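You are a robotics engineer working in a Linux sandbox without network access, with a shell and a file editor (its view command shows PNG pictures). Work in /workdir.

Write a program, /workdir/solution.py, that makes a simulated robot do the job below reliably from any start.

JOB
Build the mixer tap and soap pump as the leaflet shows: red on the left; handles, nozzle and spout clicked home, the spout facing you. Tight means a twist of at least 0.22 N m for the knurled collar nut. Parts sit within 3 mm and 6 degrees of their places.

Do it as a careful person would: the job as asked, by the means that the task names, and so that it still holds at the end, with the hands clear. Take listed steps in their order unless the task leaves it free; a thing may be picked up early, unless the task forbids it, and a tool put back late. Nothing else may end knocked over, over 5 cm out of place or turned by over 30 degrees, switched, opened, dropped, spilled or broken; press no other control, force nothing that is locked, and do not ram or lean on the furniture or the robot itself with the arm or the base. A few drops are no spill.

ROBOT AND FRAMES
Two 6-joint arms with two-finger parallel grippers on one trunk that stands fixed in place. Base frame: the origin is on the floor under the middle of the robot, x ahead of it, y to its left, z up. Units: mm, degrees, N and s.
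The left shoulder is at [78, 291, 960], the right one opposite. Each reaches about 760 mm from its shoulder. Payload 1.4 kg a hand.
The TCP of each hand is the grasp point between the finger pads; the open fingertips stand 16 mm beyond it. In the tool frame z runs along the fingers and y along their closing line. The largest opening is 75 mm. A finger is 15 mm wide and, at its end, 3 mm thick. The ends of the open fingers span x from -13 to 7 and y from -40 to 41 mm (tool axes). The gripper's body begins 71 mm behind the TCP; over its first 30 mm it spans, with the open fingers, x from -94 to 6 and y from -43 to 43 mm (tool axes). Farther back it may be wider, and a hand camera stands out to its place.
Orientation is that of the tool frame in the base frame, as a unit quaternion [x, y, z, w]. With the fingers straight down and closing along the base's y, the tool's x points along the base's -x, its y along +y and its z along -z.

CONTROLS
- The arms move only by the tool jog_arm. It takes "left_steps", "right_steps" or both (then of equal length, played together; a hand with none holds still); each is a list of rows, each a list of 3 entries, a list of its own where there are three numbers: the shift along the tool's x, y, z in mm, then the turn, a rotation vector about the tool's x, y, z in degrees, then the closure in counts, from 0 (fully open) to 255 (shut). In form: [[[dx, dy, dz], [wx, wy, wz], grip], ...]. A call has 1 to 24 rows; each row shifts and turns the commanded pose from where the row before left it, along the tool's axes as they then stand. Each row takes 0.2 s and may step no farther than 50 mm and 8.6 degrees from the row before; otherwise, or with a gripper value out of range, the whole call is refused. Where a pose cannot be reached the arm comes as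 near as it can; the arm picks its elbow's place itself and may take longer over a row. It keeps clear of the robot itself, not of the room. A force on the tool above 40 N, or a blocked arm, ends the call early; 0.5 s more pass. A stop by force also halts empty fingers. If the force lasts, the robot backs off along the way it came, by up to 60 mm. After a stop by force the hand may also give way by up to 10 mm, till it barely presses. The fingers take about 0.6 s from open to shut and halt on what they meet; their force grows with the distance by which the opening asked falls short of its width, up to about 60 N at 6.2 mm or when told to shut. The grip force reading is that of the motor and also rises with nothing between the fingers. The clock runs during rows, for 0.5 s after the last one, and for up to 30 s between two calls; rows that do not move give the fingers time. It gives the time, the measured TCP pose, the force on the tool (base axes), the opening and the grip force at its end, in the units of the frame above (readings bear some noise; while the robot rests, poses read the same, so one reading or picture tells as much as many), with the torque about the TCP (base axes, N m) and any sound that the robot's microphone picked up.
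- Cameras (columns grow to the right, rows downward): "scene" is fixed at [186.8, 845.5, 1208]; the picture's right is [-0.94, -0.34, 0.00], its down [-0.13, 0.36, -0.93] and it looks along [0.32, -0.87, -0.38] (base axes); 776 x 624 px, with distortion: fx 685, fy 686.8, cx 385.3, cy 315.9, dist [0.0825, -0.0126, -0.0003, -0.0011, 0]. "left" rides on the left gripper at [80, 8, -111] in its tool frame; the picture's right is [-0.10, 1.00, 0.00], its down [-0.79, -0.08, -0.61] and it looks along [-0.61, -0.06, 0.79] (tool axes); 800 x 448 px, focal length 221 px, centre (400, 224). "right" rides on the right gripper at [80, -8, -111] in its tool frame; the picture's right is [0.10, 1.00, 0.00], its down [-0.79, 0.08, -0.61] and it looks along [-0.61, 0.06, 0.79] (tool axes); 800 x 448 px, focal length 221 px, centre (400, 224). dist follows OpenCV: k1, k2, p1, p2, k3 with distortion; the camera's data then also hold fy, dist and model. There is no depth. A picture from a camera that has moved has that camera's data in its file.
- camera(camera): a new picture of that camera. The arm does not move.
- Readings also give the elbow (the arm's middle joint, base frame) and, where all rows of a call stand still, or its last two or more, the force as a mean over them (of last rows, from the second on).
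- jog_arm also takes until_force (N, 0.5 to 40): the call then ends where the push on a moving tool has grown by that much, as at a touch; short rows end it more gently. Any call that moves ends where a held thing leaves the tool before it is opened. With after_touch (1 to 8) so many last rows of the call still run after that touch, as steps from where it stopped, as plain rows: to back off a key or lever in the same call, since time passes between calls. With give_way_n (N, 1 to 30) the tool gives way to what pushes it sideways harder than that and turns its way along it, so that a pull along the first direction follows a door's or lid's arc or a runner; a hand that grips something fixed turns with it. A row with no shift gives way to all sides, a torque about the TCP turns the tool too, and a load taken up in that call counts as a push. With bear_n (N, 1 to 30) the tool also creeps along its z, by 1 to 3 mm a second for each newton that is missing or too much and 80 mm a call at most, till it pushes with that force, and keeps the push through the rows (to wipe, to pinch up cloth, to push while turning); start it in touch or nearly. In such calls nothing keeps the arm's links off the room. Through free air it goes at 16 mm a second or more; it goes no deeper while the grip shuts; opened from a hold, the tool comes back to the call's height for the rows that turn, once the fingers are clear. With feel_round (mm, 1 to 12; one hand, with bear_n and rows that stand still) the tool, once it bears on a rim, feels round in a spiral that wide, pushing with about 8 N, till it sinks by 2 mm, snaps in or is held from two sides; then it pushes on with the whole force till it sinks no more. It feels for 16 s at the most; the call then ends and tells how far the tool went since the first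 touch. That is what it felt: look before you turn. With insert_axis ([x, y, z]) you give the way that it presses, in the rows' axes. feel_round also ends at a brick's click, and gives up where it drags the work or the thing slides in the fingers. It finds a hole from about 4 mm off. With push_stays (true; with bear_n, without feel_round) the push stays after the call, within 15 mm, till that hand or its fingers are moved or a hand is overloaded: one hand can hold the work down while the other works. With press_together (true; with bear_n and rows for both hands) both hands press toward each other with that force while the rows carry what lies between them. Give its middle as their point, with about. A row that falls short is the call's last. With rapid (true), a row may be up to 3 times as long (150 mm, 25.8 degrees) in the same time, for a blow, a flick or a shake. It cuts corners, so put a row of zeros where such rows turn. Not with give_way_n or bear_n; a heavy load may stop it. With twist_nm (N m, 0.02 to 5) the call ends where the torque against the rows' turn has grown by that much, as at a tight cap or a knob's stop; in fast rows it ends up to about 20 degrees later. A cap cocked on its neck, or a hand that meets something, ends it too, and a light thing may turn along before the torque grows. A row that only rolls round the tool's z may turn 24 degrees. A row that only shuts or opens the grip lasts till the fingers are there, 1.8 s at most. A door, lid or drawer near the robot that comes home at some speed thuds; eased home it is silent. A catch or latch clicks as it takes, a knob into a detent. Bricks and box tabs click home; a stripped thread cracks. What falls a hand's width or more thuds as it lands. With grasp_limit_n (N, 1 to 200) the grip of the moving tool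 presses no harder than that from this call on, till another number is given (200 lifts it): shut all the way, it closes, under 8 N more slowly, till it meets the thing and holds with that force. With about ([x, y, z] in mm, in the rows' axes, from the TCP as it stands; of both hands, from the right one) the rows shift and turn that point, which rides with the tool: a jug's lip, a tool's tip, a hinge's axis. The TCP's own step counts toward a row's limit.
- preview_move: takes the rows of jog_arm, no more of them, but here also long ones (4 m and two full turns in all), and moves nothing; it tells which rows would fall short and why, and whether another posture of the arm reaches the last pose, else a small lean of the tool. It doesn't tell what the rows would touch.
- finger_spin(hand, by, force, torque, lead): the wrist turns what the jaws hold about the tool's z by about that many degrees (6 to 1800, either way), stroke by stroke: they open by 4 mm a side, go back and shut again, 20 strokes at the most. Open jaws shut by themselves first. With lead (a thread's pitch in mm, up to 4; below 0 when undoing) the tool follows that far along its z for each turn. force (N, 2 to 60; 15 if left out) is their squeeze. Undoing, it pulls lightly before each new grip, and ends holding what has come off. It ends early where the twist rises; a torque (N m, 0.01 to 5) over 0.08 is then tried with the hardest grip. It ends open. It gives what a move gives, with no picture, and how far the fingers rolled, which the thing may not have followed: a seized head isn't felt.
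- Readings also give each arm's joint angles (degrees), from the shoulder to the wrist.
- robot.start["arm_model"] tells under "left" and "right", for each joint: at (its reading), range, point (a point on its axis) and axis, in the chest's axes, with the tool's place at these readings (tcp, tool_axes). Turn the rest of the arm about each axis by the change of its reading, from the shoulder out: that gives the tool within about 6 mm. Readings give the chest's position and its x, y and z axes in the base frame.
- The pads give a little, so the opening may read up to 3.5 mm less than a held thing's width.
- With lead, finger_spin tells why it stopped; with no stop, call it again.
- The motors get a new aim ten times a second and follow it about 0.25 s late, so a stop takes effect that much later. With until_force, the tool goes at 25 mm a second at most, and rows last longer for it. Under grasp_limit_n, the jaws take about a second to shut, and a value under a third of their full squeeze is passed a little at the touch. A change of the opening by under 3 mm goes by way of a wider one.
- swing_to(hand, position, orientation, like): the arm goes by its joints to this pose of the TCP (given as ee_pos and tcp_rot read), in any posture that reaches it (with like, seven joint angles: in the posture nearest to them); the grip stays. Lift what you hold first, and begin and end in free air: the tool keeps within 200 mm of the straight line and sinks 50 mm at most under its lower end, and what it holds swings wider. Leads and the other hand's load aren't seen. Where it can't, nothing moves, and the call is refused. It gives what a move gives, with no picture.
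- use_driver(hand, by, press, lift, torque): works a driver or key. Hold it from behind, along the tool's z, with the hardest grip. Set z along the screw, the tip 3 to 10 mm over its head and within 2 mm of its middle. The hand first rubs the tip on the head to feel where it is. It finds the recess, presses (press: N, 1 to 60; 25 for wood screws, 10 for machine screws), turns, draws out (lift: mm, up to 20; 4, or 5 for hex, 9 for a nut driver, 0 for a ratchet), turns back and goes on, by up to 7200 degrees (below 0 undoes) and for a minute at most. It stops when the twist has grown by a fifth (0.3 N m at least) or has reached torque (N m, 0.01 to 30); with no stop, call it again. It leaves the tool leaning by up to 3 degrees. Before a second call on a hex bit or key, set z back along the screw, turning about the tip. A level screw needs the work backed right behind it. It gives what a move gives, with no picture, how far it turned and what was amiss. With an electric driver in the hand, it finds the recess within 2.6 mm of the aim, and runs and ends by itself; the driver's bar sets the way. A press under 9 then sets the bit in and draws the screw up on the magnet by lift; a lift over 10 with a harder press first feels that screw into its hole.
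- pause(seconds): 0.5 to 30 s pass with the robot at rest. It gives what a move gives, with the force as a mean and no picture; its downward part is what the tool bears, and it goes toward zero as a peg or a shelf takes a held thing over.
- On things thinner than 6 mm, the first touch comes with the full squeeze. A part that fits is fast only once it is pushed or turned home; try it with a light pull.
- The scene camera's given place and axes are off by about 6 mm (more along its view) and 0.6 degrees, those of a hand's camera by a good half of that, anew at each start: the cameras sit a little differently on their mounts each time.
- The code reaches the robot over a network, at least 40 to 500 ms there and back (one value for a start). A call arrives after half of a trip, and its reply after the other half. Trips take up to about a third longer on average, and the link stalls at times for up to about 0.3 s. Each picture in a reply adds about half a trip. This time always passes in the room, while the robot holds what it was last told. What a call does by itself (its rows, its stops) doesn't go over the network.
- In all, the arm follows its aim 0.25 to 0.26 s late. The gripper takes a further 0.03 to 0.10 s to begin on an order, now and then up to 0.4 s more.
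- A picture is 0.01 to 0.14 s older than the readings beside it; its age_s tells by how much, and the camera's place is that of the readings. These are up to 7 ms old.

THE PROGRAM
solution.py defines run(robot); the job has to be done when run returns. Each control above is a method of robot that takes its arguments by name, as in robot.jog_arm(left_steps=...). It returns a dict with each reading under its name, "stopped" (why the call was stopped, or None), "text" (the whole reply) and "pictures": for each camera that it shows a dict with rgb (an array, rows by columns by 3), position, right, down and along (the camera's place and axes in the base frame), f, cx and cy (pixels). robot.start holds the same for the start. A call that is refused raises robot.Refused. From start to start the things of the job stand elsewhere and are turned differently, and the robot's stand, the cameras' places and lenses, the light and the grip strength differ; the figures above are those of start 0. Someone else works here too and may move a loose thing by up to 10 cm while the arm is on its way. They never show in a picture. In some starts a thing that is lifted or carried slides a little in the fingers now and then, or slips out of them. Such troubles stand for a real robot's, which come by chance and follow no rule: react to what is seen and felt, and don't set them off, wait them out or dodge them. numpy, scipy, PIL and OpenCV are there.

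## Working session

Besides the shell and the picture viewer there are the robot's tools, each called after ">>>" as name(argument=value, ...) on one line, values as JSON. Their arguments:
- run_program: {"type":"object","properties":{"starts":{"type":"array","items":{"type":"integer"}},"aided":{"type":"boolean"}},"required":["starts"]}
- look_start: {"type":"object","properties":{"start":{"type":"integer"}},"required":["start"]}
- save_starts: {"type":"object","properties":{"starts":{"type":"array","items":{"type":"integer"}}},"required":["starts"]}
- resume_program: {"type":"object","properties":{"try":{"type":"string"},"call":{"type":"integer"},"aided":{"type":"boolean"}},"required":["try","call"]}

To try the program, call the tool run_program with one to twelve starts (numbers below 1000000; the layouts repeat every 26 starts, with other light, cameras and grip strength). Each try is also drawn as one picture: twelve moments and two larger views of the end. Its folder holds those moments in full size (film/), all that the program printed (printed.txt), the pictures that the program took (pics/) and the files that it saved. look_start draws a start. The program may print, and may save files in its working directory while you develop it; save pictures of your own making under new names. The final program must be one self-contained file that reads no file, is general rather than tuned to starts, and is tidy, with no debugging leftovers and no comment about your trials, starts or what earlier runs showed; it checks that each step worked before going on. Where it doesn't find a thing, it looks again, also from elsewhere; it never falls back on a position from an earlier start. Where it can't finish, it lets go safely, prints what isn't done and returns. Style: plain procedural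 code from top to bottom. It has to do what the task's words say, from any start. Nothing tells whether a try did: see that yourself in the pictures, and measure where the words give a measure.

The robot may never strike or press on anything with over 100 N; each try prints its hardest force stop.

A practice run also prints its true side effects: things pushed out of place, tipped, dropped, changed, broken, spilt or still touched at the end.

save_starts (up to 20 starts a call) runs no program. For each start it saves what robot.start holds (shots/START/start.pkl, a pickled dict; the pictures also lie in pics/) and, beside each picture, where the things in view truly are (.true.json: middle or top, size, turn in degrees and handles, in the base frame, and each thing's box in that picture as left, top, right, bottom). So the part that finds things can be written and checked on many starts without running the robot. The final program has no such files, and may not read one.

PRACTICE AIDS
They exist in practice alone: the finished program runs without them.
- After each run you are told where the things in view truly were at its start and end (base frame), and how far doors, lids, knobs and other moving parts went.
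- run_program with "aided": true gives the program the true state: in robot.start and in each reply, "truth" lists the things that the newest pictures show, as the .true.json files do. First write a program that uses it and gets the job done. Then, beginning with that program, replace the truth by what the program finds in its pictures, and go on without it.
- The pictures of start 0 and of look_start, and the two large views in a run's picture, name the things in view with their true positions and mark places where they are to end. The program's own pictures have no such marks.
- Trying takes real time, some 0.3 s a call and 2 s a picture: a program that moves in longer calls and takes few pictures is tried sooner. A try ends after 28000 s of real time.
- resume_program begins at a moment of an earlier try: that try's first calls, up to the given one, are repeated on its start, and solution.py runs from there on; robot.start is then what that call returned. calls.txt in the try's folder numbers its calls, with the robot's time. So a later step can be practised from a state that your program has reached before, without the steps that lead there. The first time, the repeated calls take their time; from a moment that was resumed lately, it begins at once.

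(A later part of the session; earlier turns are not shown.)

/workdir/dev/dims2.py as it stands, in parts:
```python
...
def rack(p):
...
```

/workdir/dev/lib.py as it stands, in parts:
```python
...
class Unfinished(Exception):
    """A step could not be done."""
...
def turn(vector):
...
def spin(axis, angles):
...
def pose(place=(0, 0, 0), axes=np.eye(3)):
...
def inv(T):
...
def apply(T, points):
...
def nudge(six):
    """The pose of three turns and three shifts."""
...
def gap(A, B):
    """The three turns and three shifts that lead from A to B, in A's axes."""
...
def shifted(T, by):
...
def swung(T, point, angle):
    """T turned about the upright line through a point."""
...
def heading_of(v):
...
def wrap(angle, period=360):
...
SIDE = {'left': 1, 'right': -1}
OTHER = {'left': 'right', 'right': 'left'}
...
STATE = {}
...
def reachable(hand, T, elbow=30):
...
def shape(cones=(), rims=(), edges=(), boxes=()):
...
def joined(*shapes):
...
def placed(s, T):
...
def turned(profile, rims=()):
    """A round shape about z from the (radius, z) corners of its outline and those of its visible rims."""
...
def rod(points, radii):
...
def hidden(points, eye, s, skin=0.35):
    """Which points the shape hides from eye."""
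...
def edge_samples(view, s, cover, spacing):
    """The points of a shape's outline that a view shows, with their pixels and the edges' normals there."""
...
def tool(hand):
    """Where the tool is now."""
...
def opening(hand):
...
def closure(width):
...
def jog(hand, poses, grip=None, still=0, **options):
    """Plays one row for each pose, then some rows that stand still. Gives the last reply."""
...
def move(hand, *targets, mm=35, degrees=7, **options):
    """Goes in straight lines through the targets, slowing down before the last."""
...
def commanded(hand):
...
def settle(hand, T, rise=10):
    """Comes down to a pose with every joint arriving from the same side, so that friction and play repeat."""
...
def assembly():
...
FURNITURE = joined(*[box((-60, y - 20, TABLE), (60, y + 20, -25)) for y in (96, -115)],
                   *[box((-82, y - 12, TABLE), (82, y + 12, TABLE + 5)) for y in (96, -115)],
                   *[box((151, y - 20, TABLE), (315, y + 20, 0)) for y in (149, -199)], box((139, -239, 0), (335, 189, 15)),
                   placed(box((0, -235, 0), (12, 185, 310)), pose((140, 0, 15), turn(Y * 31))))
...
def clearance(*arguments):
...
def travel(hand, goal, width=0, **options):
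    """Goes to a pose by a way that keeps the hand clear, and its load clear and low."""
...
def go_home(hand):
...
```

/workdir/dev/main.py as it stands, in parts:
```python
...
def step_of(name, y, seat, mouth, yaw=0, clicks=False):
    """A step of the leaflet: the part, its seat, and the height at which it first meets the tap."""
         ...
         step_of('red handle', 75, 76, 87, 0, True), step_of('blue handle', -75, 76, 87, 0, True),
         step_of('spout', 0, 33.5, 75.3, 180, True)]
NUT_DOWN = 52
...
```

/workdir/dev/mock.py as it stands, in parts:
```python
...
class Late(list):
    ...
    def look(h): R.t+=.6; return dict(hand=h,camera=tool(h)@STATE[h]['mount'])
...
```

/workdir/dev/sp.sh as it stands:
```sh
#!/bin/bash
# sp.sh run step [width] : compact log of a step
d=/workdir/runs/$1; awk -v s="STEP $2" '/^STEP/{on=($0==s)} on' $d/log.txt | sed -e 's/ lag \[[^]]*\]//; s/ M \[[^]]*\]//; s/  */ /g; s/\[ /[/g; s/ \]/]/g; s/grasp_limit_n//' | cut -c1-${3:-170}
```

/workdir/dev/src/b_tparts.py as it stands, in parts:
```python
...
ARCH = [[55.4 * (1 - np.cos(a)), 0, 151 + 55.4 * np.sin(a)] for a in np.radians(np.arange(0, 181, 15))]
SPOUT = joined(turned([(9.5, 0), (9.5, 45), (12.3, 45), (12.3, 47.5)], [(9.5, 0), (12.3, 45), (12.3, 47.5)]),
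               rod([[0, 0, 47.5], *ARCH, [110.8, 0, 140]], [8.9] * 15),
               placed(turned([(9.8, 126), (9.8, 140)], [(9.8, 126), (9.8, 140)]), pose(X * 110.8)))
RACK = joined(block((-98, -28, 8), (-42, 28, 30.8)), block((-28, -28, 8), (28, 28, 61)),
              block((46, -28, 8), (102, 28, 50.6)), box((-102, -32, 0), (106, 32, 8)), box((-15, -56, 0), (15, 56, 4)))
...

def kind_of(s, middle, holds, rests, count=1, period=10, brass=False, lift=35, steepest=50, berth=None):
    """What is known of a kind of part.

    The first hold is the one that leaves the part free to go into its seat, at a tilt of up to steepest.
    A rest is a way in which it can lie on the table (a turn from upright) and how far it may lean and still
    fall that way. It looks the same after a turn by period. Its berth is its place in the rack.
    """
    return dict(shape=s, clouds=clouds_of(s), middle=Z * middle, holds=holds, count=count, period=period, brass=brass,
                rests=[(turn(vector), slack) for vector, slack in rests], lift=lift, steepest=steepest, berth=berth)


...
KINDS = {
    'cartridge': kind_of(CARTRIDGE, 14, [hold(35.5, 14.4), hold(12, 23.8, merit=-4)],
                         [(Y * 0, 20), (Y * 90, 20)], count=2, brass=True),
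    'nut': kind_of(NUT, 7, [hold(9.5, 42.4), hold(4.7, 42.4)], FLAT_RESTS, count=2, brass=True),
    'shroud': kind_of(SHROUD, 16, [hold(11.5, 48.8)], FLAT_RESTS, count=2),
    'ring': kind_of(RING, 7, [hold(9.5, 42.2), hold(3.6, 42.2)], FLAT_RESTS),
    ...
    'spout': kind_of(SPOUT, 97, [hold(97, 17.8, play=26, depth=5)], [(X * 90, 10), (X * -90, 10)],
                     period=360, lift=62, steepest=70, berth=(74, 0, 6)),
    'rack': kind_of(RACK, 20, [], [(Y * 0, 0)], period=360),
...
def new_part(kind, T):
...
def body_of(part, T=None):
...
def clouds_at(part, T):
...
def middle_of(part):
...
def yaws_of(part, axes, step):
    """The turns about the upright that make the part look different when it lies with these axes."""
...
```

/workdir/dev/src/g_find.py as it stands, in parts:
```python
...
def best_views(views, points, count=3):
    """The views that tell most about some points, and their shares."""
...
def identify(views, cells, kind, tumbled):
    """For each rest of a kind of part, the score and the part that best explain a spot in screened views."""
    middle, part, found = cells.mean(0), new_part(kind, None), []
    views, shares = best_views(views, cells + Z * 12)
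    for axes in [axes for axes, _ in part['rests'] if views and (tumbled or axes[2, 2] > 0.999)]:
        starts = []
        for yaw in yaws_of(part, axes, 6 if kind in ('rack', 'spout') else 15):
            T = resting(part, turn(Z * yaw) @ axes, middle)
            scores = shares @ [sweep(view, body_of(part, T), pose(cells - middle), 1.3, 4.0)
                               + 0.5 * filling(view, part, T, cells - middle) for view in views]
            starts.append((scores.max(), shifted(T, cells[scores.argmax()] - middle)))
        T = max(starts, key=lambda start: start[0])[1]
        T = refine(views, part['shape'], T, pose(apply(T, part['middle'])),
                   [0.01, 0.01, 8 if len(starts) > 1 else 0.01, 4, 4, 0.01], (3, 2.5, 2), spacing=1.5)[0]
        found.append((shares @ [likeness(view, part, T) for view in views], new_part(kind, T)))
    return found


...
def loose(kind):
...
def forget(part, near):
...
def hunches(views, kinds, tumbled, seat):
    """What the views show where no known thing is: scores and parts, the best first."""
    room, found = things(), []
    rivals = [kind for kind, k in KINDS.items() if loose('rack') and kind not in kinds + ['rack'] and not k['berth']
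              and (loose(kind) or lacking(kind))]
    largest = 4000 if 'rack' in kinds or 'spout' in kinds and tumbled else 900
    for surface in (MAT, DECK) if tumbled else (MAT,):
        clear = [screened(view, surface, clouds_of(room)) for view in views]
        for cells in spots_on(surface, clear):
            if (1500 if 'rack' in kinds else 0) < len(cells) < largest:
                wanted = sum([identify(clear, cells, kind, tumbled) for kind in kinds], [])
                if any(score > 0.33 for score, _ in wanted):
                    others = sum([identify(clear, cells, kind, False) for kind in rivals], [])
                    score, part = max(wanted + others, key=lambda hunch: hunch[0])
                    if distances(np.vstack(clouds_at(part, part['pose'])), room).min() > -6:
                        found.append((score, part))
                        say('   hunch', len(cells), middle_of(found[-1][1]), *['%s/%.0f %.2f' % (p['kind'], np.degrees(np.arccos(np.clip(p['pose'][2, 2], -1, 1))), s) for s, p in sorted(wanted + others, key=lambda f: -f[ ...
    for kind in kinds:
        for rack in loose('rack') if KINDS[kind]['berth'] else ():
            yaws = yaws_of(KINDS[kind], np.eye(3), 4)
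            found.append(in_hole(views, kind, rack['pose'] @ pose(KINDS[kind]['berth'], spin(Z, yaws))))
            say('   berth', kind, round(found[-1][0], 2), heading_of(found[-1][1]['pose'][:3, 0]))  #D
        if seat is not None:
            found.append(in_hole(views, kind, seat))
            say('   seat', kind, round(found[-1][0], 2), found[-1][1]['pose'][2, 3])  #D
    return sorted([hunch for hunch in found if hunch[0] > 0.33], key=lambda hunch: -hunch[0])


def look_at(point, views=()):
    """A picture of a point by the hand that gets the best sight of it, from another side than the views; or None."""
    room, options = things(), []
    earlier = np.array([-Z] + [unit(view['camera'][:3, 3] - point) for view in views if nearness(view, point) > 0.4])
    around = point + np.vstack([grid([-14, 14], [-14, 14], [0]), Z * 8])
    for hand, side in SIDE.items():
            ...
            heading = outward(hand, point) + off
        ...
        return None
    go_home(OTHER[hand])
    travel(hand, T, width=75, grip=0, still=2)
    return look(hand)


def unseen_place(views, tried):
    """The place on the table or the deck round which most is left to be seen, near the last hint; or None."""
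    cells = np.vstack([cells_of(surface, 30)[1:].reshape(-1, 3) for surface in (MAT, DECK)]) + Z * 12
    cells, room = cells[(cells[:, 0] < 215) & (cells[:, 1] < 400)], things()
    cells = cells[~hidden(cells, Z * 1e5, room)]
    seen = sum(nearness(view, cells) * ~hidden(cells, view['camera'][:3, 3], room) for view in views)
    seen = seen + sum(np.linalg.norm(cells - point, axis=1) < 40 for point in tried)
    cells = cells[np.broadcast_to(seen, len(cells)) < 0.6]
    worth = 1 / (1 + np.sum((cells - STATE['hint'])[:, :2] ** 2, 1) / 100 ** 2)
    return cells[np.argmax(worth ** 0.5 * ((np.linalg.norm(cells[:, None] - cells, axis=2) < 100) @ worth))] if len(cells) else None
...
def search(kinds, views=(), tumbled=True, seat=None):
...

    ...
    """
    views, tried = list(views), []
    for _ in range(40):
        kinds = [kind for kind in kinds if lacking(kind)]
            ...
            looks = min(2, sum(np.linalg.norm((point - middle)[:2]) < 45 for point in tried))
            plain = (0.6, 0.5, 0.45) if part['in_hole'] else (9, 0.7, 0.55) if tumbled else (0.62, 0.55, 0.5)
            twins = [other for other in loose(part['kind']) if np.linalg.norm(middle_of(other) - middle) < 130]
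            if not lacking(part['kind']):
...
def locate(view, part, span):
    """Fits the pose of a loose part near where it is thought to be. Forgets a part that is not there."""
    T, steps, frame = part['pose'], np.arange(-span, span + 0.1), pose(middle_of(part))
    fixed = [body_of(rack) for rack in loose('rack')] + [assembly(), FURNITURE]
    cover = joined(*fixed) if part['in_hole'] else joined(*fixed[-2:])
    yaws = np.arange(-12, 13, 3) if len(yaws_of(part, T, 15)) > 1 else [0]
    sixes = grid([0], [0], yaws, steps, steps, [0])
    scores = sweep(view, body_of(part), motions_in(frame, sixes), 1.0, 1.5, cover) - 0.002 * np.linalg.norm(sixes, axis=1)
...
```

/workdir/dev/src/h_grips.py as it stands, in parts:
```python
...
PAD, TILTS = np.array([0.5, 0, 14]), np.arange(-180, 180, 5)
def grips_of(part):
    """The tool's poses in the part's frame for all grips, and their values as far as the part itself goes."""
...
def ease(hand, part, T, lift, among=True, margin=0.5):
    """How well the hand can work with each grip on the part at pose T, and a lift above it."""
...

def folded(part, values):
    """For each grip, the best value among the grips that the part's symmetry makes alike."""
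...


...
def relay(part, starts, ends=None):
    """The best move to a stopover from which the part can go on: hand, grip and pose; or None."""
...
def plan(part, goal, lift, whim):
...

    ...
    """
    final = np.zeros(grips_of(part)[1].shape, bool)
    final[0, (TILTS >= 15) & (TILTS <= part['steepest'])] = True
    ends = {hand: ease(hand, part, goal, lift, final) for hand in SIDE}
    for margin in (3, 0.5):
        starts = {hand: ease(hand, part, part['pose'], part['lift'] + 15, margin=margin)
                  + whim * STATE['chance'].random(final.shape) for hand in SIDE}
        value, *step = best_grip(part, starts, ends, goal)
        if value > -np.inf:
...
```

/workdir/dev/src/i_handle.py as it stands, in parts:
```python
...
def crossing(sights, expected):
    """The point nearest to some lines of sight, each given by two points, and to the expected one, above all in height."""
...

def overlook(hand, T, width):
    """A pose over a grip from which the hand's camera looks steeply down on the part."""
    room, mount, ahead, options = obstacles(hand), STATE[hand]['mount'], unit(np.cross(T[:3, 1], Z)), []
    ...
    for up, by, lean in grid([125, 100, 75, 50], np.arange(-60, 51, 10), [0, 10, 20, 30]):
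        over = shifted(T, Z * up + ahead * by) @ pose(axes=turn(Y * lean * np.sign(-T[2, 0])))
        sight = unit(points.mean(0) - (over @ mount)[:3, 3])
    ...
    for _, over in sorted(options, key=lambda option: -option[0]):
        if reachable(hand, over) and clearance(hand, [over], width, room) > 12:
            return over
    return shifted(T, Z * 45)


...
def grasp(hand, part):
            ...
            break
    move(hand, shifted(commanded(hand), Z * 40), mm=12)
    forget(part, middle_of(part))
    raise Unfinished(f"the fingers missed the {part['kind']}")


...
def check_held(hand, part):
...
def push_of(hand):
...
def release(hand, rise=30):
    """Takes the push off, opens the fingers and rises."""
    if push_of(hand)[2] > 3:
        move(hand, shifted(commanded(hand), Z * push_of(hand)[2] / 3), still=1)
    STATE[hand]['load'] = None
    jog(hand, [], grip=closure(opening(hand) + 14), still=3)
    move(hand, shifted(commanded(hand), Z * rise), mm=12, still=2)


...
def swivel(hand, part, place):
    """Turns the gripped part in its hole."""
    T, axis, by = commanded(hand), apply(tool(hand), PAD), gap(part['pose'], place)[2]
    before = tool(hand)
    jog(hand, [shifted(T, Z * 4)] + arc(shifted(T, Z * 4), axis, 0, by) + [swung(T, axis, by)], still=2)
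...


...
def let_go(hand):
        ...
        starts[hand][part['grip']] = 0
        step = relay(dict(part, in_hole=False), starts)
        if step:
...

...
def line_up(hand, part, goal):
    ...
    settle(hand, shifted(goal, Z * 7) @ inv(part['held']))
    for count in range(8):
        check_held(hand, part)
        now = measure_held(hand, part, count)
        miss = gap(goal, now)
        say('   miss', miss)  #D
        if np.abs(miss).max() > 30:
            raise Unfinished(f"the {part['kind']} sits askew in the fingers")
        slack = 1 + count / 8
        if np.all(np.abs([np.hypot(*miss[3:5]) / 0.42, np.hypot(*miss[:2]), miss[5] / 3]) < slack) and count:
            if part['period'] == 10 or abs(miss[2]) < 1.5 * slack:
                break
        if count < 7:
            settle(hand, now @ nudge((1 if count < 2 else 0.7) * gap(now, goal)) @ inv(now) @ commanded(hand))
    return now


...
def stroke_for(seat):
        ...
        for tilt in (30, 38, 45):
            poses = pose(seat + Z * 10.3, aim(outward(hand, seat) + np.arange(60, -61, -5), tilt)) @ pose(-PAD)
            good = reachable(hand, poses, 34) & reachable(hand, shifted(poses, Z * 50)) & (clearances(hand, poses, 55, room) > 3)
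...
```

View /workdir/pics/a.png

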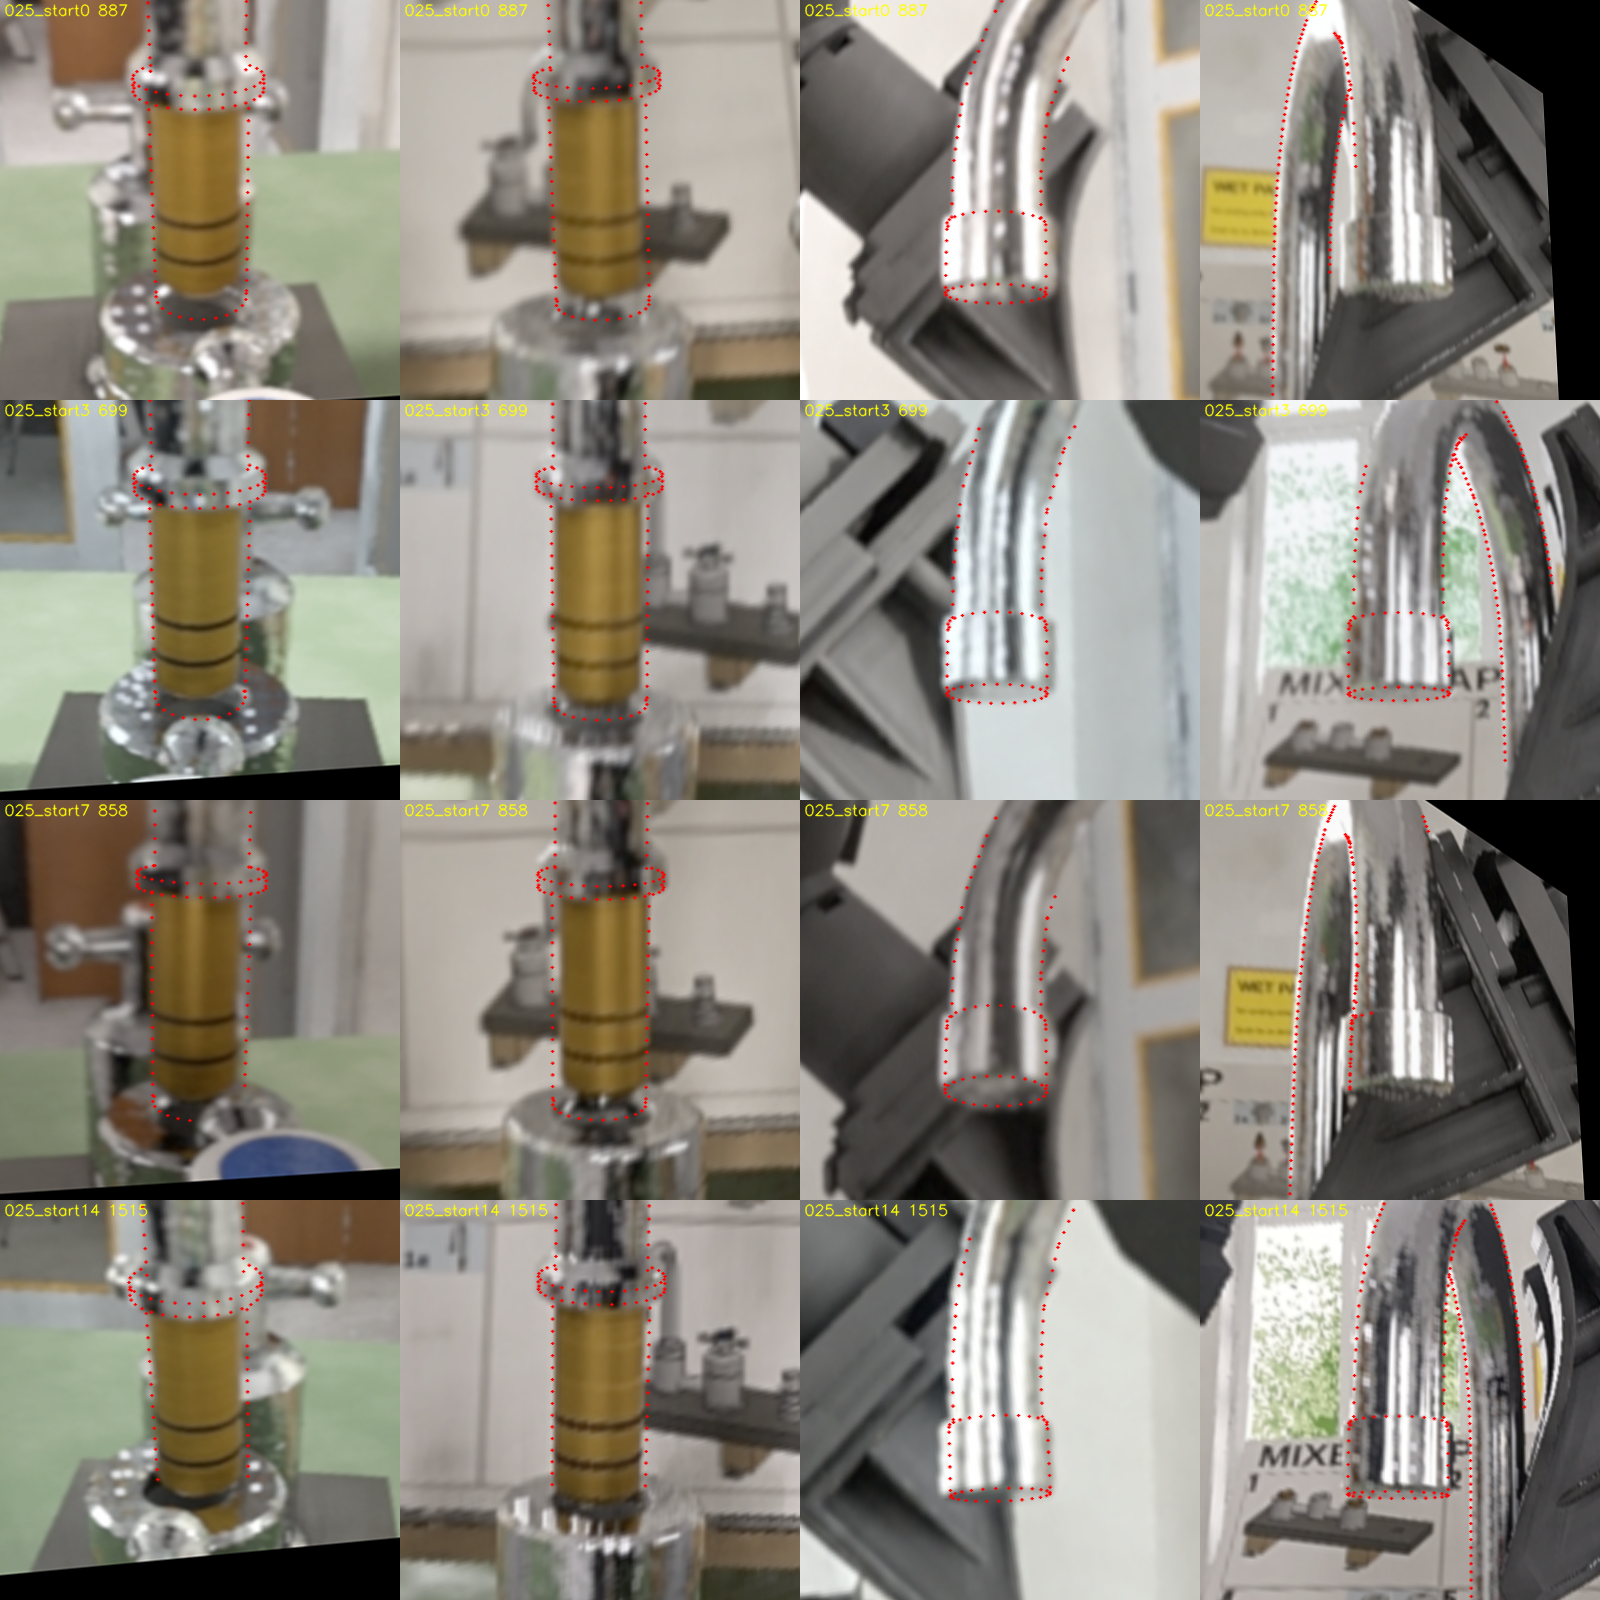

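```bash
cd /workdir/dev; export OMP_NUM_THREADS=1
python3 - <<'E'
def sub(f,a,b,n=1):
    s=open(f).read(); assert s.count(a)>=1,(f,a); open(f,'w').write(s.replace(a,b,n))
sub('src/b_tparts.py','''SPOUT = joined(turned([(9.5, 0), (9.5, 45), (12.3, 45), (12.3, 47.5)], [(9.5, 0), (12.3, 45), (12.3, 47.5)]),
               rod([[0, 0, 47.5], *ARCH, [110.8, 0, 140]], [8.9] * 15),
               placed(turned([(9.8, 126), (9.8, 140)], [(9.8, 126), (9.8, 140)]), pose(X * 110.8)))
''','''SPOUT = joined(turned([(6.6, 2.8), (8.4, 5), (8.4, 45), (12.4, 45), (12.4, 49)],
                      [(6.6, 2.8), (8.4, 11.1), (8.4, 19), (12.4, 45), (12.4, 49)]),
               rod([[0, 0, 49], *ARCH, [110.8, 0, 140]], [8.9] * 15),
               placed(turned([(10.3, 126), (10.3, 140)], [(10.3, 126), (10.3, 140)]), pose(X * 110.8)))
''')
sub('main.py',"step_of('spout', 0, 33.5,","step_of('spout', 0, 32,")
E
sh mk.sh; time python3 w10.py 0 1 | cut -c1-200; python3 w11.py; ./sp.sh 025_start0 spout 200 | tail -42
```

```text
025_start0 881 [-0.44  0.74 -0.46 -0.06  0.42  2.35] [[0.38, 0.42], [0.6, 0.54]] [492.0, 17.0, 987.0] 2 -92.0 yaw -92.2 [ 8.96  0.59 83.28] [-2.33  0.08] eye [-272.   43.  180.]
025_start0 884 [ 0.27  0.11  0.06 -0.16  0.75  0.04] [[0.58, 0.52], [0.59, 0.56]] [486.0, 13.0, 986.0] 1 -90.0 yaw -90.9 [ 0.29 -0.22 80.68] [-0.5  -0.72] eye [-272.   42.  180.]
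025_start0 887 [-0.15 -0.17  0.26  0.79 -0.53 -0.28] [[0.56, 0.57], [0.6, 0.59]] [486.0, 14.0, 984.0] 1 -89.0 yaw -88.5 [-0.46 -1.74 78.63] [-0.37  1.4 ] eye [-272.   42.  180.]
025_start2 850 [ -0.86   0.11 -11.52  -1.05  -0.95  -5.5 ] [[0.31, 0.26], [0.55, 0.51]] [490.0, 28.0, 982.0] 4 -102.0 yaw -101.5 [ 4.86 -5.73 79.08] [-2.03  4.08] eye [-276.  -10.  179.]
025_start2 853 [ 4.88  1.09 -3.29 -2.19 15.43  2.62] [[0.43, 0.3], [0.57, 0.31]] [491.0, 25.0, 981.0] 1 -102.0 yaw -100.9 [ 3.17 -0.66 75.45] [-0.48  1.11] eye [-275.  -11.  180.]
025_start2 856 [ 3.7   0.4  -3.24 -1.6  13.65  2.49] [[0.41, 0.17], [0.5, 0.34]] [474.0, 5.0, 981.0] 3 -94.0 yaw -92.2 [-10.71 -20.07  76.62] [-1.25  4.79] eye [-275.  -10.  180.]
025_start3 696 [  0.23  -0.46 -11.34   0.73   0.78  -4.32] [[0.33, 0.26], [0.59, 0.41]] [491.0, 22.0, 986.0] 2 -103.0 yaw -101.9 [ 6.81 -8.22 82.22] [-1.34  2.05] eye [-276.   -5.  177.]
025_start3 699 [-0.05 -0.44 -0.1   1.13 -0.15 -0.06] [[0.56, 0.53], [0.62, 0.54]] [487.0, 26.0, 983.0] 0 -102.0 yaw -101.8 [-0.64 -0.71 76.62] [0.37 0.14] eye [-274.   -8.  179.]
025_start3 702 [ 0.44  0.09  0.26 -0.38  0.75 -0.03] [[0.56, 0.47], [0.58, 0.53]] [463.0, 4.0, 978.0] 1 -90.0 yaw -90.1 [-23.82  -9.61  71.71] [ 0.18 -1.  ] eye [-275.  -10.  177.]
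025_start7 855 [ 0.26 -0.65  0.17  1.77  0.55 -2.32] [[0.39, 0.5], [0.53, 0.58]] [485.0, 11.0, 987.0] 3 -90.0 yaw -90.1 [-5.16 -9.66 79.94] [1.73 3.11] eye [-273.   38.  180.]
025_start7 858 [ 0.07  0.07 -0.04  0.77  0.06  0.07] [[0.52, 0.5], [0.53, 0.51]] [487.0, 15.0, 984.0] 1 -90.0 yaw -90.1 [-1.12  0.23 77.38] [0.88 0.21] eye [-272.   38.  180.]
025_start7 861 [ 0.12 -0.35 -0.34  1.01  0.09  2.61] [[0.44, 0.45], [0.5, 0.55]] [485.0, 14.0, 985.0] 0 -90.0 yaw -88.9 [-1.29 -0.84 78.46] [0.76 0.2 ] eye [-272.   38.  180.]
025_start11 733 [-0.63  1.03 -0.1  -1.58  0.16  1.25] [[0.42, 0.44], [0.61, 0.55]] [489.0, -76.0, 986.0] 3 -97.0 yaw -97.9 [ 7.97  3.05 83.31] [-3.08 -0.63] eye [-273.   50.  181.]
025_start11 736 [ 0.09 -1.88  2.55  4.52 -0.23 -3.77] [[0.25, 0.4], [0.27, 0.47]] [512.0, -81.0, 962.0] 12 -89.0 yaw -88.0 [59.02  9.23 77.62] [-10.29  -2.21] eye [-273.   49.  180.]
025_start14 1512 [-0.85 -0.25 -9.28 -1.21 -1.39 -6.77] [[0.24, 0.32], [0.55, 0.53]] [492.0, 29.0, 987.0] 2 -104.0 yaw -104.8 [ 9.22  1.64 83.96] [-2.02 -0.51] eye [-272.  -12.  178.]
025_start14 1515 [-0.14  1.15  0.12  0.8   0.16 -1.83] [[0.29, 0.48], [0.57, 0.57]] [485.0, 21.0, 977.0] 2 -98.0 yaw -98.0 [ 3.07  0.65 72.54] [-1.67 -0.92] eye [-272.  -12.  179.]
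025_start14 1518 [ 5.66  1.44  4.04 -0.41 11.35 -5.86] [[0.19, 0.22], [0.36, 0.37]] [473.0, 16.0, 930.0] 9 -87.0 yaw -83.0 [ 9.72 -1.43 28.92] [-9.86  3.47] eye [-271.  -15.  179.]
 895 r 1615.2 [-5.2 -17.7 186.1] h81 t58.8 F [1.76, 0.63, -1.35] w 17.2 59.7 
 tap right [0.34 -0.58 -0.11 2.46 -0.89 -1.21] 0.52
 tap left [0.46 -0.37 -0.01 1.33 0.96 2.1] 0.4
 held [0.32 -0.05 0.15 1.24 0.53 -0.43] [0.49 0.46] at [-3.32 0.34 76.26] [0.45 -0.57]
 miss [-0.5 -0.25 -0.67 2.74 0.65 -2.76]
 898 r 1618.0 [-3.2 -16. 188.4] h81 t58.4 F [1.23, 0.69, -1.73] w 17.2 59.9 
 tap right [0.45 -0.5 -0.14 2.75 -0.59 -0.12] 0.52
 tap left [0.49 -0.31 0.02 0.96 1.15 1.96] 0.41
 held [-0.29 0.39 0.77 1.12 -0.51 3.87] [0.48 0.49] at [0.78 0.82 82.63] [-0.51 0.53]
 miss [0.53 0.51 0.59 -0.78 -0.82 3.33]
 901 r 1620.9 [-2.5 -18. 186.5] h81 t58.9 F [1.35, 0.54, -1.69] w 17.2 59.9 
 tap right [0.4 -0.57 -0.04 2.58 -1.14 -0.4] 0.51
 tap left [0.16 -0.25 -0.18 1.12 -0.74 1.02] 0.4
 held [0.58 0.15 0.25 -0.18 0.38 -0.94] [0.47 0.48] at [-0.82 0.02 79.79] [0.66 -0.15]
 miss [-0.19 -0.27 -0. -0.13 -0.14 1.13]
 904 r 1623.4 [-2.5 -17.6 184.] h81 t59.1 F [1.03, 0.36, -1.73] w 17.2 59.5 
 905 r 1625.0 [-2.9 -17.6 179.4] h81 t58.9 F [1.45, 0.17, -1.21] w 17.2 60.0 
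 906 r 1626.8 [-2.8 -18. 174.4] h81 t59.1 F [1.79, 0.84, -1.12] w 17.2 60.9 
 907 r 1628.6 [-3.1 -18.1 168.2] h81 t59.1 F [1.2, 0.52, -1.8] w 17.2 60.4 
 908 r 1630.6 [-3.2 -17.4 162.5] h81 t59.2 F [-1.47, -0.8, -1.82] w 17.2 59.8 
 909 r 1632.3 [-3.1 -18.4 157.5] h81 t59.1 F [0.47, 0.12, -1.39] w 17.2 59.9 
 910 r 1634.3 [-2.9 -17.5 150.9] h81 t59.1 F [-1.56, -0.38, -1.55] w 17.2 60.0 
 911 r 1636.1 [-3.2 -17.6 145.1] h81 t59.1 F [0.89, 0.09, -1.45] w 17.2 60.6 
 912 r 1637.9 [-3.5 -16.8 140.6] h81 t59.3 F [-1.16, -0.51, 0.05] w 17.2 59.5 
 913 r 1639.1 [-3.2 -17.2 140.4] h81 t59.6 F [0.4, -0.63, 1.43] w 17.2 60.0 
 914 r 1640.2 [-3. -17.2 140.2] h81 t59.7 F [-0.16, -0.65, 1.65] w 17.1 60.0 
 915 r 1641.8 [-3.1 -15.2 139.6] h81 t60.4 F [0.55, -0.72, 2.89] w 17.1 59.7 
 916 r 1643.4 [-2.5 -14. 139.3] h82 t60.7 F [-0.35, -0.45, 3.08] w 17.1 60.3 
 917 r 1645.0 [-3.5 -14.2 137.9] h82 t60.8 F [-4.21, -3.18, 3.95] w 17.1 60.0 heard: snap
 BASE 31.9 ['snap']
 918 r 1646.0 [-3.8 -14.3 138.2] h82 t60.9 F [-3.4, -2.5, 4.0] w 17.1 59.9 
 919 r 1647.6 [-4.6 -14.4 137.7] h82 t61.1 F [0.42, -0.18, 0.4] w 31.2 0.0 
 920 r 1649.4 [-2.6 -15.1 162.8] h82 t60.2 F [0.99, 0.31, -0.33] w 31.2 0.1 
 tap right [1.1 -0.86 0.34 1.11 0.04 2.81] 0.2
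 tap left [0.39 -0.26 0.06 0.64 1.02 1.09] 0.4
 seen spout -2 [0.47 0.44 0.43 0.41 0.38 0.34 0.3 0.31 0.31 0.3 0.29 0.27 0.26 0.24 0.26]
MARK spout 922 MB 219 cpu 218 threads 1 1 02:31
 travel [-296.6 359.49 199.85] (16, array([44., 44.]), np.float64(44.0), np.float64(200.0))
 923 l 1653.5 [-298.1 359.7 198.1] h21 t15.6 F [0.3, -1.2, 0.0] w 0.0 46.2 
 travel [-302.15 -366.8 224.01] (25, array([6., 44.]), np.float64(6.0), np.float64(224.0))
 924 r 1659.3 [-301. -360.1 224.8] h-21 t15.2 F [0.7, -0.3, 0.9] w 31.2 0.1 
 925 r 1660.1 [-303.9 -364.2 225.6] h-23 t15.3 F [0.8, -0.9, 0.8] w 31.2 0.0 
real	0m57.632s
user	0m57.100s
sys	0m0.496s
```

```bash
cd /workdir/dev; export OMP_NUM_THREADS=1
cat > ed.py <<'E'
def sub(f,a,b,n=1):
    s=open(f).read(); assert s.count(a)>=1,(f,a); open(f,'w').write(s.replace(a,b,n))
E
python3 - <<'E'
from ed import sub
# B
sub('src/h_grips.py','''    final = np.zeros(grips_of(part)[1].shape, bool)
    final[0, (TILTS >= 15) & (TILTS <= part['steepest'])] = True
    ends = {hand: ease(hand, part, goal, lift, final) for hand in SIDE}
    for margin in (3, 0.5):
        starts = {hand: ease(hand, part, part['pose'], part['lift'] + 15, margin=margin)
                  + whim * STATE['chance'].random(final.shape) for hand in SIDE}
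''','''    ends = {hand: ease_at_seat(hand, part, goal, lift) for hand in SIDE}
    for margin in (3, 0.5):
        starts = {hand: ease(hand, part, part['pose'], part['lift'] + 15, margin=margin)
                  + whim * STATE['chance'].random(ends[hand].shape) for hand in SIDE}
''')
sub('src/h_grips.py','''def folded(''','''def ease_at_seat(hand, part, seat, lift):
    """The ease of the grips that leave the part free to go in, the arm room to steer it and the other hand a view."""
    poses = seat @ grips_of(part)[0]
    fit = np.zeros(poses.shape[:3], bool)
    fit[0, (TILTS >= 15) & (TILTS <= part['steepest'])] = True
    for yaw in (-15, 15) if part['period'] > 10 else ():
        fit[0] &= reachable(hand, swung(shifted(poses[0], Z * lift), seat[:3, 3], yaw))
    outward_by = SIDE[hand] * wrap(heading_of(poses[..., :3, 1]) - 90)
    return ease(hand, part, seat, lift, fit) - np.maximum(outward_by + 10, 0) / 4


def folded(''')
# C
sub('src/b_tparts.py','''steepest=50, berth=None):''','''steepest=50, berth=None, lean=0):''')
sub('src/b_tparts.py','''Its berth is its place in the rack.''','''Its berth is its place in the rack, where it has a lean.''')
sub('src/b_tparts.py','''steepest=steepest, berth=berth)''','''steepest=steepest, berth=berth,
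                lean=turn(Y * lean))''')
sub('src/b_tparts.py','berth=(74, 0, 6))','berth=(74, 0, 6), lean=2)')
sub('src/g_find.py',"pose(KINDS[kind]['berth'], spin(Z, yaws))","pose(KINDS[kind]['berth'], spin(Z, yaws) @ KINDS[kind]['lean'])")
sub('src/g_find.py','''    """Fits the pose of a loose part near where it is thought to be. Forgets a part that is not there."""
    T, steps, frame = part['pose'], np.arange(-span, span + 0.1), pose(middle_of(part))
    fixed = [body_of(rack) for rack in loose('rack')] + [assembly(), FURNITURE]
    cover = joined(*fixed) if part['in_hole'] else joined(*fixed[-2:])
    yaws = np.arange(-12, 13, 3) if len(yaws_of(part, T, 15)) > 1 else [0]
''','''    """The pose of a loose part near where it is thought to be; None if it is hidden. Forgets a part that is not there."""
    T, steps, frame = part['pose'], np.arange(-span, span + 0.1), pose(middle_of(part))
    cover = joined(*map(body_of, loose('rack')), assembly(), FURNITURE)
    if len(edge_samples(view, body_of(part), cover, 2.0)[0]) < 30:
        return None
    yaws = np.arange(-12, 13, 3) if len(yaws_of(part, T, 15)) > 1 and not part['in_hole'] else [0]
''')
sub('src/i_handle.py','''def overlook(hand, T, width):
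    """A pose over a grip from which the hand's camera looks steeply down on the part."""''','''def way_off(T, part, at):
    """The way by which a tool at T comes to and leaves a part at a pose: above, or behind if the part towers over it."""
    return -1.25 * T[:3, 2] if np.vstack(clouds_at(part, at))[:, 2].max() > T[2, 3] + 70 else Z


def overlook(hand, T, width, way):
    """A pose over a grip from which the hand's camera looks steeply down on the part."""''')
sub('src/i_handle.py','''        over = shifted(T, Z * up + ahead * by) @''','''        over = shifted(T, Z * up + ahead * by + (way - Z * way[2]) * 30) @''')
sub('src/i_handle.py','''clearance(hand, [over], width, room) > 12:
            return over
    return shifted(T, Z * 45)''','''clearance(hand, [over], width, room) > (12 if way is Z else 25):
            return over
    return shifted(T, way * 45)''')
sub('src/i_handle.py','''    go_home(OTHER[hand])
    travel(hand, overlook(hand, part['pose'] @ grip, width), width, grip=closure(width), still=2)
    sights, point = [], apply(grip, PAD)
    expected = apply(part['pose'], point)
    for span in (4 if part['in_hole'] else 11, 4):
        if sights:
            travel(hand, shifted(part['pose'] @ grip, Z * 50))
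            settle(hand, shifted(part['pose'] @ grip, Z * 28))
        view = look(hand)
        T = locate(view, part, span)
        sights.append((view['camera'][:3, 3], apply(T, point)))
        part['pose'] = shifted(T, crossing(sights, expected) - apply(T, point))
''','''    go_home(OTHER[hand])
    sights, point, way = [], apply(grip, PAD), way_off(part['pose'] @ grip, part, part['pose'])
    expected = apply(part['pose'], point)
    travel(hand, overlook(hand, part['pose'] @ grip, width, way), width, grip=closure(width), still=2)
    for close in (False, True):
        if close:
            travel(hand, shifted(part['pose'] @ grip, way * 50))
            settle(hand, shifted(part['pose'] @ grip, way * 28))
        view = look(hand)
        T = locate(view, part, 4 if sights or part['in_hole'] else 11)
        if T is not None:
            sights.append((view['camera'][:3, 3], apply(T, point)))
            part['pose'] = shifted(T, crossing(sights, expected) - apply(T, point))
''')
sub('src/i_handle.py','''    move(hand, shifted(commanded(hand), Z * 40), mm=12)
    forget(part, middle_of(part))
    raise''','''    move(hand, shifted(commanded(hand), way_off(tool(hand), part, part['pose']) * 40), mm=12)
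    forget(part, middle_of(part))
    raise''')
sub('src/i_handle.py','''    """Takes the push off, opens the fingers and rises."""
    if push_of(hand)[2] > 3:
        move(hand, shifted(commanded(hand), Z * push_of(hand)[2] / 3), still=1)
    STATE[hand]['load'] = None
    jog(hand, [], grip=closure(opening(hand) + 14), still=3)
    move(hand, shifted(commanded(hand), Z * rise), mm=12, still=2)
''','''    """Takes the push off, opens the fingers and draws back."""
    if push_of(hand)[2] > 3:
        move(hand, shifted(commanded(hand), Z * push_of(hand)[2] / 3), still=1)
    part, STATE[hand]['load'] = STATE[hand]['load'], None
    way = way_off(tool(hand), part, tool(hand) @ part['held']) if part else Z
    jog(hand, [], grip=closure(opening(hand) + 14), still=3)
    move(hand, shifted(commanded(hand), way * rise), mm=12, still=2)
''')
sub('src/i_handle.py','''    T, axis, by = commanded(hand), apply(tool(hand), PAD), gap(part['pose'], place)[2]
''','''    T, axis, by = commanded(hand), (tool(hand) @ part['held'])[:3, 3], gap(part['pose'], place)[2]
''')
# D
sub('src/i_handle.py','''        if np.abs(miss).max() > 30:
            raise Unfinished(f"the {part['kind']} sits askew in the fingers")
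        slack = 1 + count / 8
        if np.all(np.abs([np.hypot(*miss[3:5]) / 0.42, np.hypot(*miss[:2]), miss[5] / 3]) < slack) and count:
            if part['period'] == 10 or abs(miss[2]) < 1.5 * slack:
                break
        if count < 7:
            settle(hand, now @ nudge((1 if count < 2 else 0.7) * gap(now, goal)) @ inv(now) @ commanded(hand))
    return now
''','''        off = np.max(np.abs([np.hypot(*miss[3:5]) / 0.42, np.hypot(*miss[:2]), miss[5] / 3, miss[2] / 1.5 * (part['period'] > 10)]))
        if off < (0, 1.1, 1.25, 1.4, 1.5, 1.6, 1.75, 2.5, 5)[count]:
            return now
        T = now @ nudge((1 if count < 2 else 0.7) * gap(now, goal)) @ inv(now) @ commanded(hand)
        if np.abs(miss).max() > 30 or not reachable(hand, T, 22):
            break
        settle(hand, T)
    raise Unfinished(f"the {part['kind']} sits askew in the fingers")
''')
sub('src/i_handle.py','''    for count in range(8):
        check_held(hand, part)
        now =''','''    for count in range(9):
        check_held(hand, part)
        now =''')
# E
sub('src/i_handle.py',"step = relay(dict(part, in_hole=False), starts)","step = relay(dict(part, in_hole=False, rests=part['rests'] + [(np.eye(3), 0)]), starts)")
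# J
sub('src/i_handle.py','seat + Z * 10.3','seat + Z * 8.8')
# G
sub('src/g_find.py','''    middle, part, found = cells.mean(0), new_part(kind, None), []
    views, shares = best_views(views, cells + Z * 12)
    for axes in [axes for axes, _ in part['rests'] if views and (tumbled or axes[2, 2] > 0.999)]:
''','''    middle, part = cells.mean(0), new_part(kind, None)
    views, shares = best_views(views, cells + Z * 12)
    key = (kind, tumbled, len(cells) // 30, *np.round(middle / 4), *[id(view['rgb']) for view in views])
    if key in STATE['identified']:
        return STATE['identified'][key]
    found = STATE['identified'][key] = []
    for axes in [axes for axes, _ in part['rests'] if views and (tumbled or axes[2, 2] > 0.999)]:
''')
sub('src/g_find.py','''    views, tried = list(views), []
''','''    views, tried, STATE['identified'] = list(views), [], {}
''')
sub('src/g_find.py','''    largest = 4000 if 'rack' in kinds or 'spout' in kinds and tumbled else 900
''','''    least, most = (1500, 4000) if kinds == ['rack'] else (300, 2500) if kinds == ['spout'] else (0, 900)
''')
sub('src/g_find.py',"if (1500 if 'rack' in kinds else 0) < len(cells) < largest:","if least < len(cells) < most:")
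sub('src/g_find.py','''(9, 0.7, 0.55) if tumbled else (0.62, 0.55, 0.5)
''','''(9, 0.7, 0.48) if tumbled else (0.62, 0.55, 0.48)
            score += 0.1 * (looks == 2 and np.linalg.norm((middle - STATE['hint'])[:2]) < 60)
''')
E
sh mk.sh; cat mock.py | head -120
```

```text
"""Offline mock: perfect robot and perfect vision; checks planning, clearances and run time."""
import sys,time,pickle,importlib.util,os,io,contextlib,traceback
import numpy as np
from lay import layout
spec=importlib.util.spec_from_file_location('sol','/workdir/dev/solution.py'); M=importlib.util.module_from_spec(spec); spec.loader.exec_module(M)
globals().update({k:v for k,v in vars(M).items() if not k.startswith('__')})
REF=pickle.load(open('/workdir/runs/023_start7/state.pkl','rb'))
BLUE={5:(99,108,-45),8:(86,49,24),4:(62,176,23),6:(76,212,35),11:(94,180,47)}
class Refused(Exception): pass
class Robot:
    Refused=Refused
    def __init__(s,n):
        s.start=pickle.load(open(f'/workdir/shots/{n}/start.pkl','rb')); s.t=0; s.cmd={h:read_pose(s.start,h) for h in SIDE}; s.w={h:75. for h in SIDE}; s.thing={h:None for h in SIDE}; s.worst=[]; s.calls=0; s.cpu=time.process_time(); s.longest=0
    def reply(s):
        r=dict(stopped=None,text='',time_s=round(s.t,1))
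        for h in SIDE:
            T=s.cmd[h]; q=inverse(inv(STATE[h]['stand'])@T); A=turn(Z*q[0])
            r.update({h+'_ee_pos':T[:3,3],h+'_tcp_rot':Rotation.from_matrix(T[:3,:3]).as_quat(),h+'_force':[0,0,0],h+'_moment':[0,0,0],h+'_gripper_width':s.w[h],h+'_finger_force':0,
              h+'_elbow':apply(STATE[h]['stand'],A@(X*20+turn(Y*q[1])@Z*264))})
        return r
    def jog_arm(s,left_steps=None,right_steps=None,**o):
        h='left' if left_steps else 'right'; rows=left_steps or right_steps; assert 1<=len(rows)<=24
        dt=time.process_time()-s.cpu; s.longest=max(s.longest,dt); s.t+=min(30,dt); poses=[]
        for d,w,g in rows:
            assert np.linalg.norm(d)<=50 and np.linalg.norm(w)<=8.6 and 0<=g<=255
            s.cmd[h]=s.cmd[h]@nudge(np.r_[w,d]); poses.append(as_true(h,s.cmd[h]))
        s.w[h]=max(75*(1-g/255),(s.thing[h] or 0)-1.5)
        if g<255: s.thing[h]=None if STATE[h]['load'] is None and not s.keep else s.thing[h]
        s.t+=0.2*len(rows)+0.5+0.3; s.calls+=1
        STATE['reply']=s.reply()
        P=np.array(poses); q=joints_for(h,P)
        if not reachable(h,P,24).all(): s.worst.append((STATE.get('tag'),'REACH',s.who(),q[np.argmin(reachable(h,P,24))].round()))
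        room=joined(TABLE_TOP,things(s.skip),arm_shape(OTHER[h]))
        c=clearance(h,poses,s.w[h],room)
        if c<1.5: s.worst.append((STATE.get('tag'),'CLEAR',s.who(),round(c,1)))
        if STATE[h]['load'] is not None and s.who() in('travel',):
            c=distances(apply_each(P,load_points(h)).reshape(-1,3),room).min()
            if c<3: s.worst.append((STATE.get('tag'),'LOAD',s.who(),round(c,1)))
        s.cpu=time.process_time()
        return STATE['reply']
    keep=False; skip=None
    def who(s):
        return [f.name for f in traceback.extract_stack() if f.filename.endswith('solution.py') and f.name not in('jog','move','settle')][-1]
def world(n):
    L=layout(n); O=np.array([540,15,795.]); out=[]
    for k,t in L.items():
        if k[0]=='soap pump flange': O[1]=t['centre'][1]+290
    for k,t in L.items():
        kind=k[0].split()[-1]
        if kind not in KINDS or KINDS[kind]['berth']: continue
        c=np.array(t['centre'])-O; c[2]=TABLE; yaw=t['yaw']-90
        if kind=='nozzle': c=c-turn(Z*yaw)@X*21.5
        out.append(dict(new_part(kind,pose(c,turn(Z*yaw))),tint={'red':.3,'blue':-.3}.get(k[0].split()[0],0)))
    R=pose((-100,-290,TABLE)); out.append(new_part('rack',R))
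    for k in('flange','pump','spout'): out.append(dict(new_part(k,R@pose(KINDS[k]['berth'],turn(Z*-40))),in_hole=True))
    if not any(p['kind']=='handle' and p['tint']<0 for p in out):
        x,y,a=BLUE.get(n,(60,190,10)); out.append(dict(new_part('handle',pose((x,y,TABLE),turn(Z*a))),tint=-.3))
    if sum(p['kind']=='shroud' for p in out)<2: out.append(new_part('shroud',pose((-180,60,TABLE))))
    return out
LOG=[]
class Late(list):
    def __iter__(s): return iter(s[int(os.environ.get('SKIP',0)):])
def install(n,tumble=None,seed=0):
    R=Robot(n); rng=np.random.default_rng(seed+n); pending=[]
    def say(*a,**k): LOG.append(' '.join(map(str,a)))
    M.say=say; M.note=M.keep=M.mark=lambda *a,**k:None; M.dump=lambda *a:None
    def bearings():
        for h in SIDE:
            STATE[h].update({k:REF[h][k] for k in('errors','mount','foot')})
            if n in(11,12): STATE[h]['foot']=shifted(STATE[h]['foot'],Y*100)
            STATE[h]['command']=R.cmd[h]=STATE[h]['stand']@forward(joints_for(h,home(h)))
        STATE['reply']=R.reply(); STATE['loose']=world(n); R.t=150
        for _ in range(int(os.environ.get('SKIP',0))):
            st=M.STEPS.pop(0); p=M.preferred(st); forget(p,0); STATE['built'].append(dict(p,pose=st['seat']))
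        for p in STATE['loose']:
            if tumble and p['kind']!='rack' and tumble(p):
                for _ in range(500):
                    rests=[a for a,_ in p['rests'] if a[2,2]<.999]
                    T=resting(p,turn(Z*rng.uniform(0,360))@rests[rng.integers(len(rests))],np.r_[rng.uniform(-215,60),rng.uniform(-380,300),TABLE])
                    pts=np.vstack(clouds_at(p,T))
                    if distances(pts,things(p)).min()>8 and pts[:,0].min()>-245 and not hidden(pts,Z*1e5,things(p)).any(): break
                p.update(pose=T,in_hole=False)
    M.get_bearings=bearings
    def look(h): R.t+=.6; return dict(hand=h,camera=tool(h)@STATE[h]['mount'])
    M.look=look
    def locate(view,part,span):
        h=view['hand']; m=middle_of(part); own=silhouette(STATE[h]['mount'],BODY,*finger_clouds(1,opening(h)),*finger_clouds(-1,opening(h)))
        pts=outline(body_of(part),view['camera'][:3,3],3)[0]; pts=pts[~hidden(pts,view['camera'][:3,3],body_of(part))]
        f=np.mean(~pixel(own,project(view['camera'],pts))&~hidden(pts,view['camera'][:3,3],things(part)))
        if f<.4: R.worst.append((STATE['tag'],'SIGHT',span,round(f,2)))
        return part['pose']
    M.locate=locate
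    def search(kinds,views=(),tumbled=True,seat=None):
        for p in pending[:]: STATE['loose'].append(p); pending.remove(p); R.t+=15
    M.search=search
    _grasp,_set,_tight,_lower,_rel,_app=M.grasp,M.set_down,M.tighten,M.lower,M.release,M.approach
    def approach(h,part,*a): R.skip=part; _app(h,part,*a)
    _drag=M.drag
    def drag(part):
        _drag(part)
        if not any(p is part for p in STATE['loose']): pending.append(dict(part,pose=shifted(part['pose'],STATE['hint']-middle_of(part))))
    M.drag=drag
    def grasp(h,part): R.thing[h]=part['hold']['width']; R.keep=True; _grasp(h,part); R.keep=False
    def set_down(h,part,place):
        _set(h,part,place)
        if place[2,2]<=.999:
            up=place[2,:3]; axes=max([a for a,_ in part['rests']],key=lambda a:a[2]@up if part['period']==360 else -abs(np.arccos(np.clip(a[2,2],-1,1))-np.arccos(np.clip(up[2],-1,1)))+(.6*(a[2,2]>.999) if part['kind']=='handle' else 0))
            best=min(range(0,360,3),key=lambda y:np.linalg.norm(gap(pose(axes=turn(Z*y)@axes),pose(axes=place[:3,:3]))[:3]) if part['period']==360 else -(turn(Z*y)@axes)[:,2]@place[:3,2])
            pending.append(dict(part,pose=resting(part,turn(Z*best)@axes,np.r_[apply(place,part['middle'])[:2],TABLE])))
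    def tighten(seat):
        h='left' if seat[1]>0 else 'right'; R.thing[h]=42.4; R.keep=True; R.n=0
        try: return _tight(seat)
        finally: R.keep=False; R.thing[h]=None
    def lower(h,depth,limit,step=6):
        if limit==3: depth=5
        left=_lower(h,depth,limit,step)
        if limit==20: STATE['sounds'].append('snap')
        return left
    M.approach,M.grasp,M.set_down,M.tighten,M.lower=approach,grasp,set_down,tighten,lower
    M.twist=lambda h,a:.6
```

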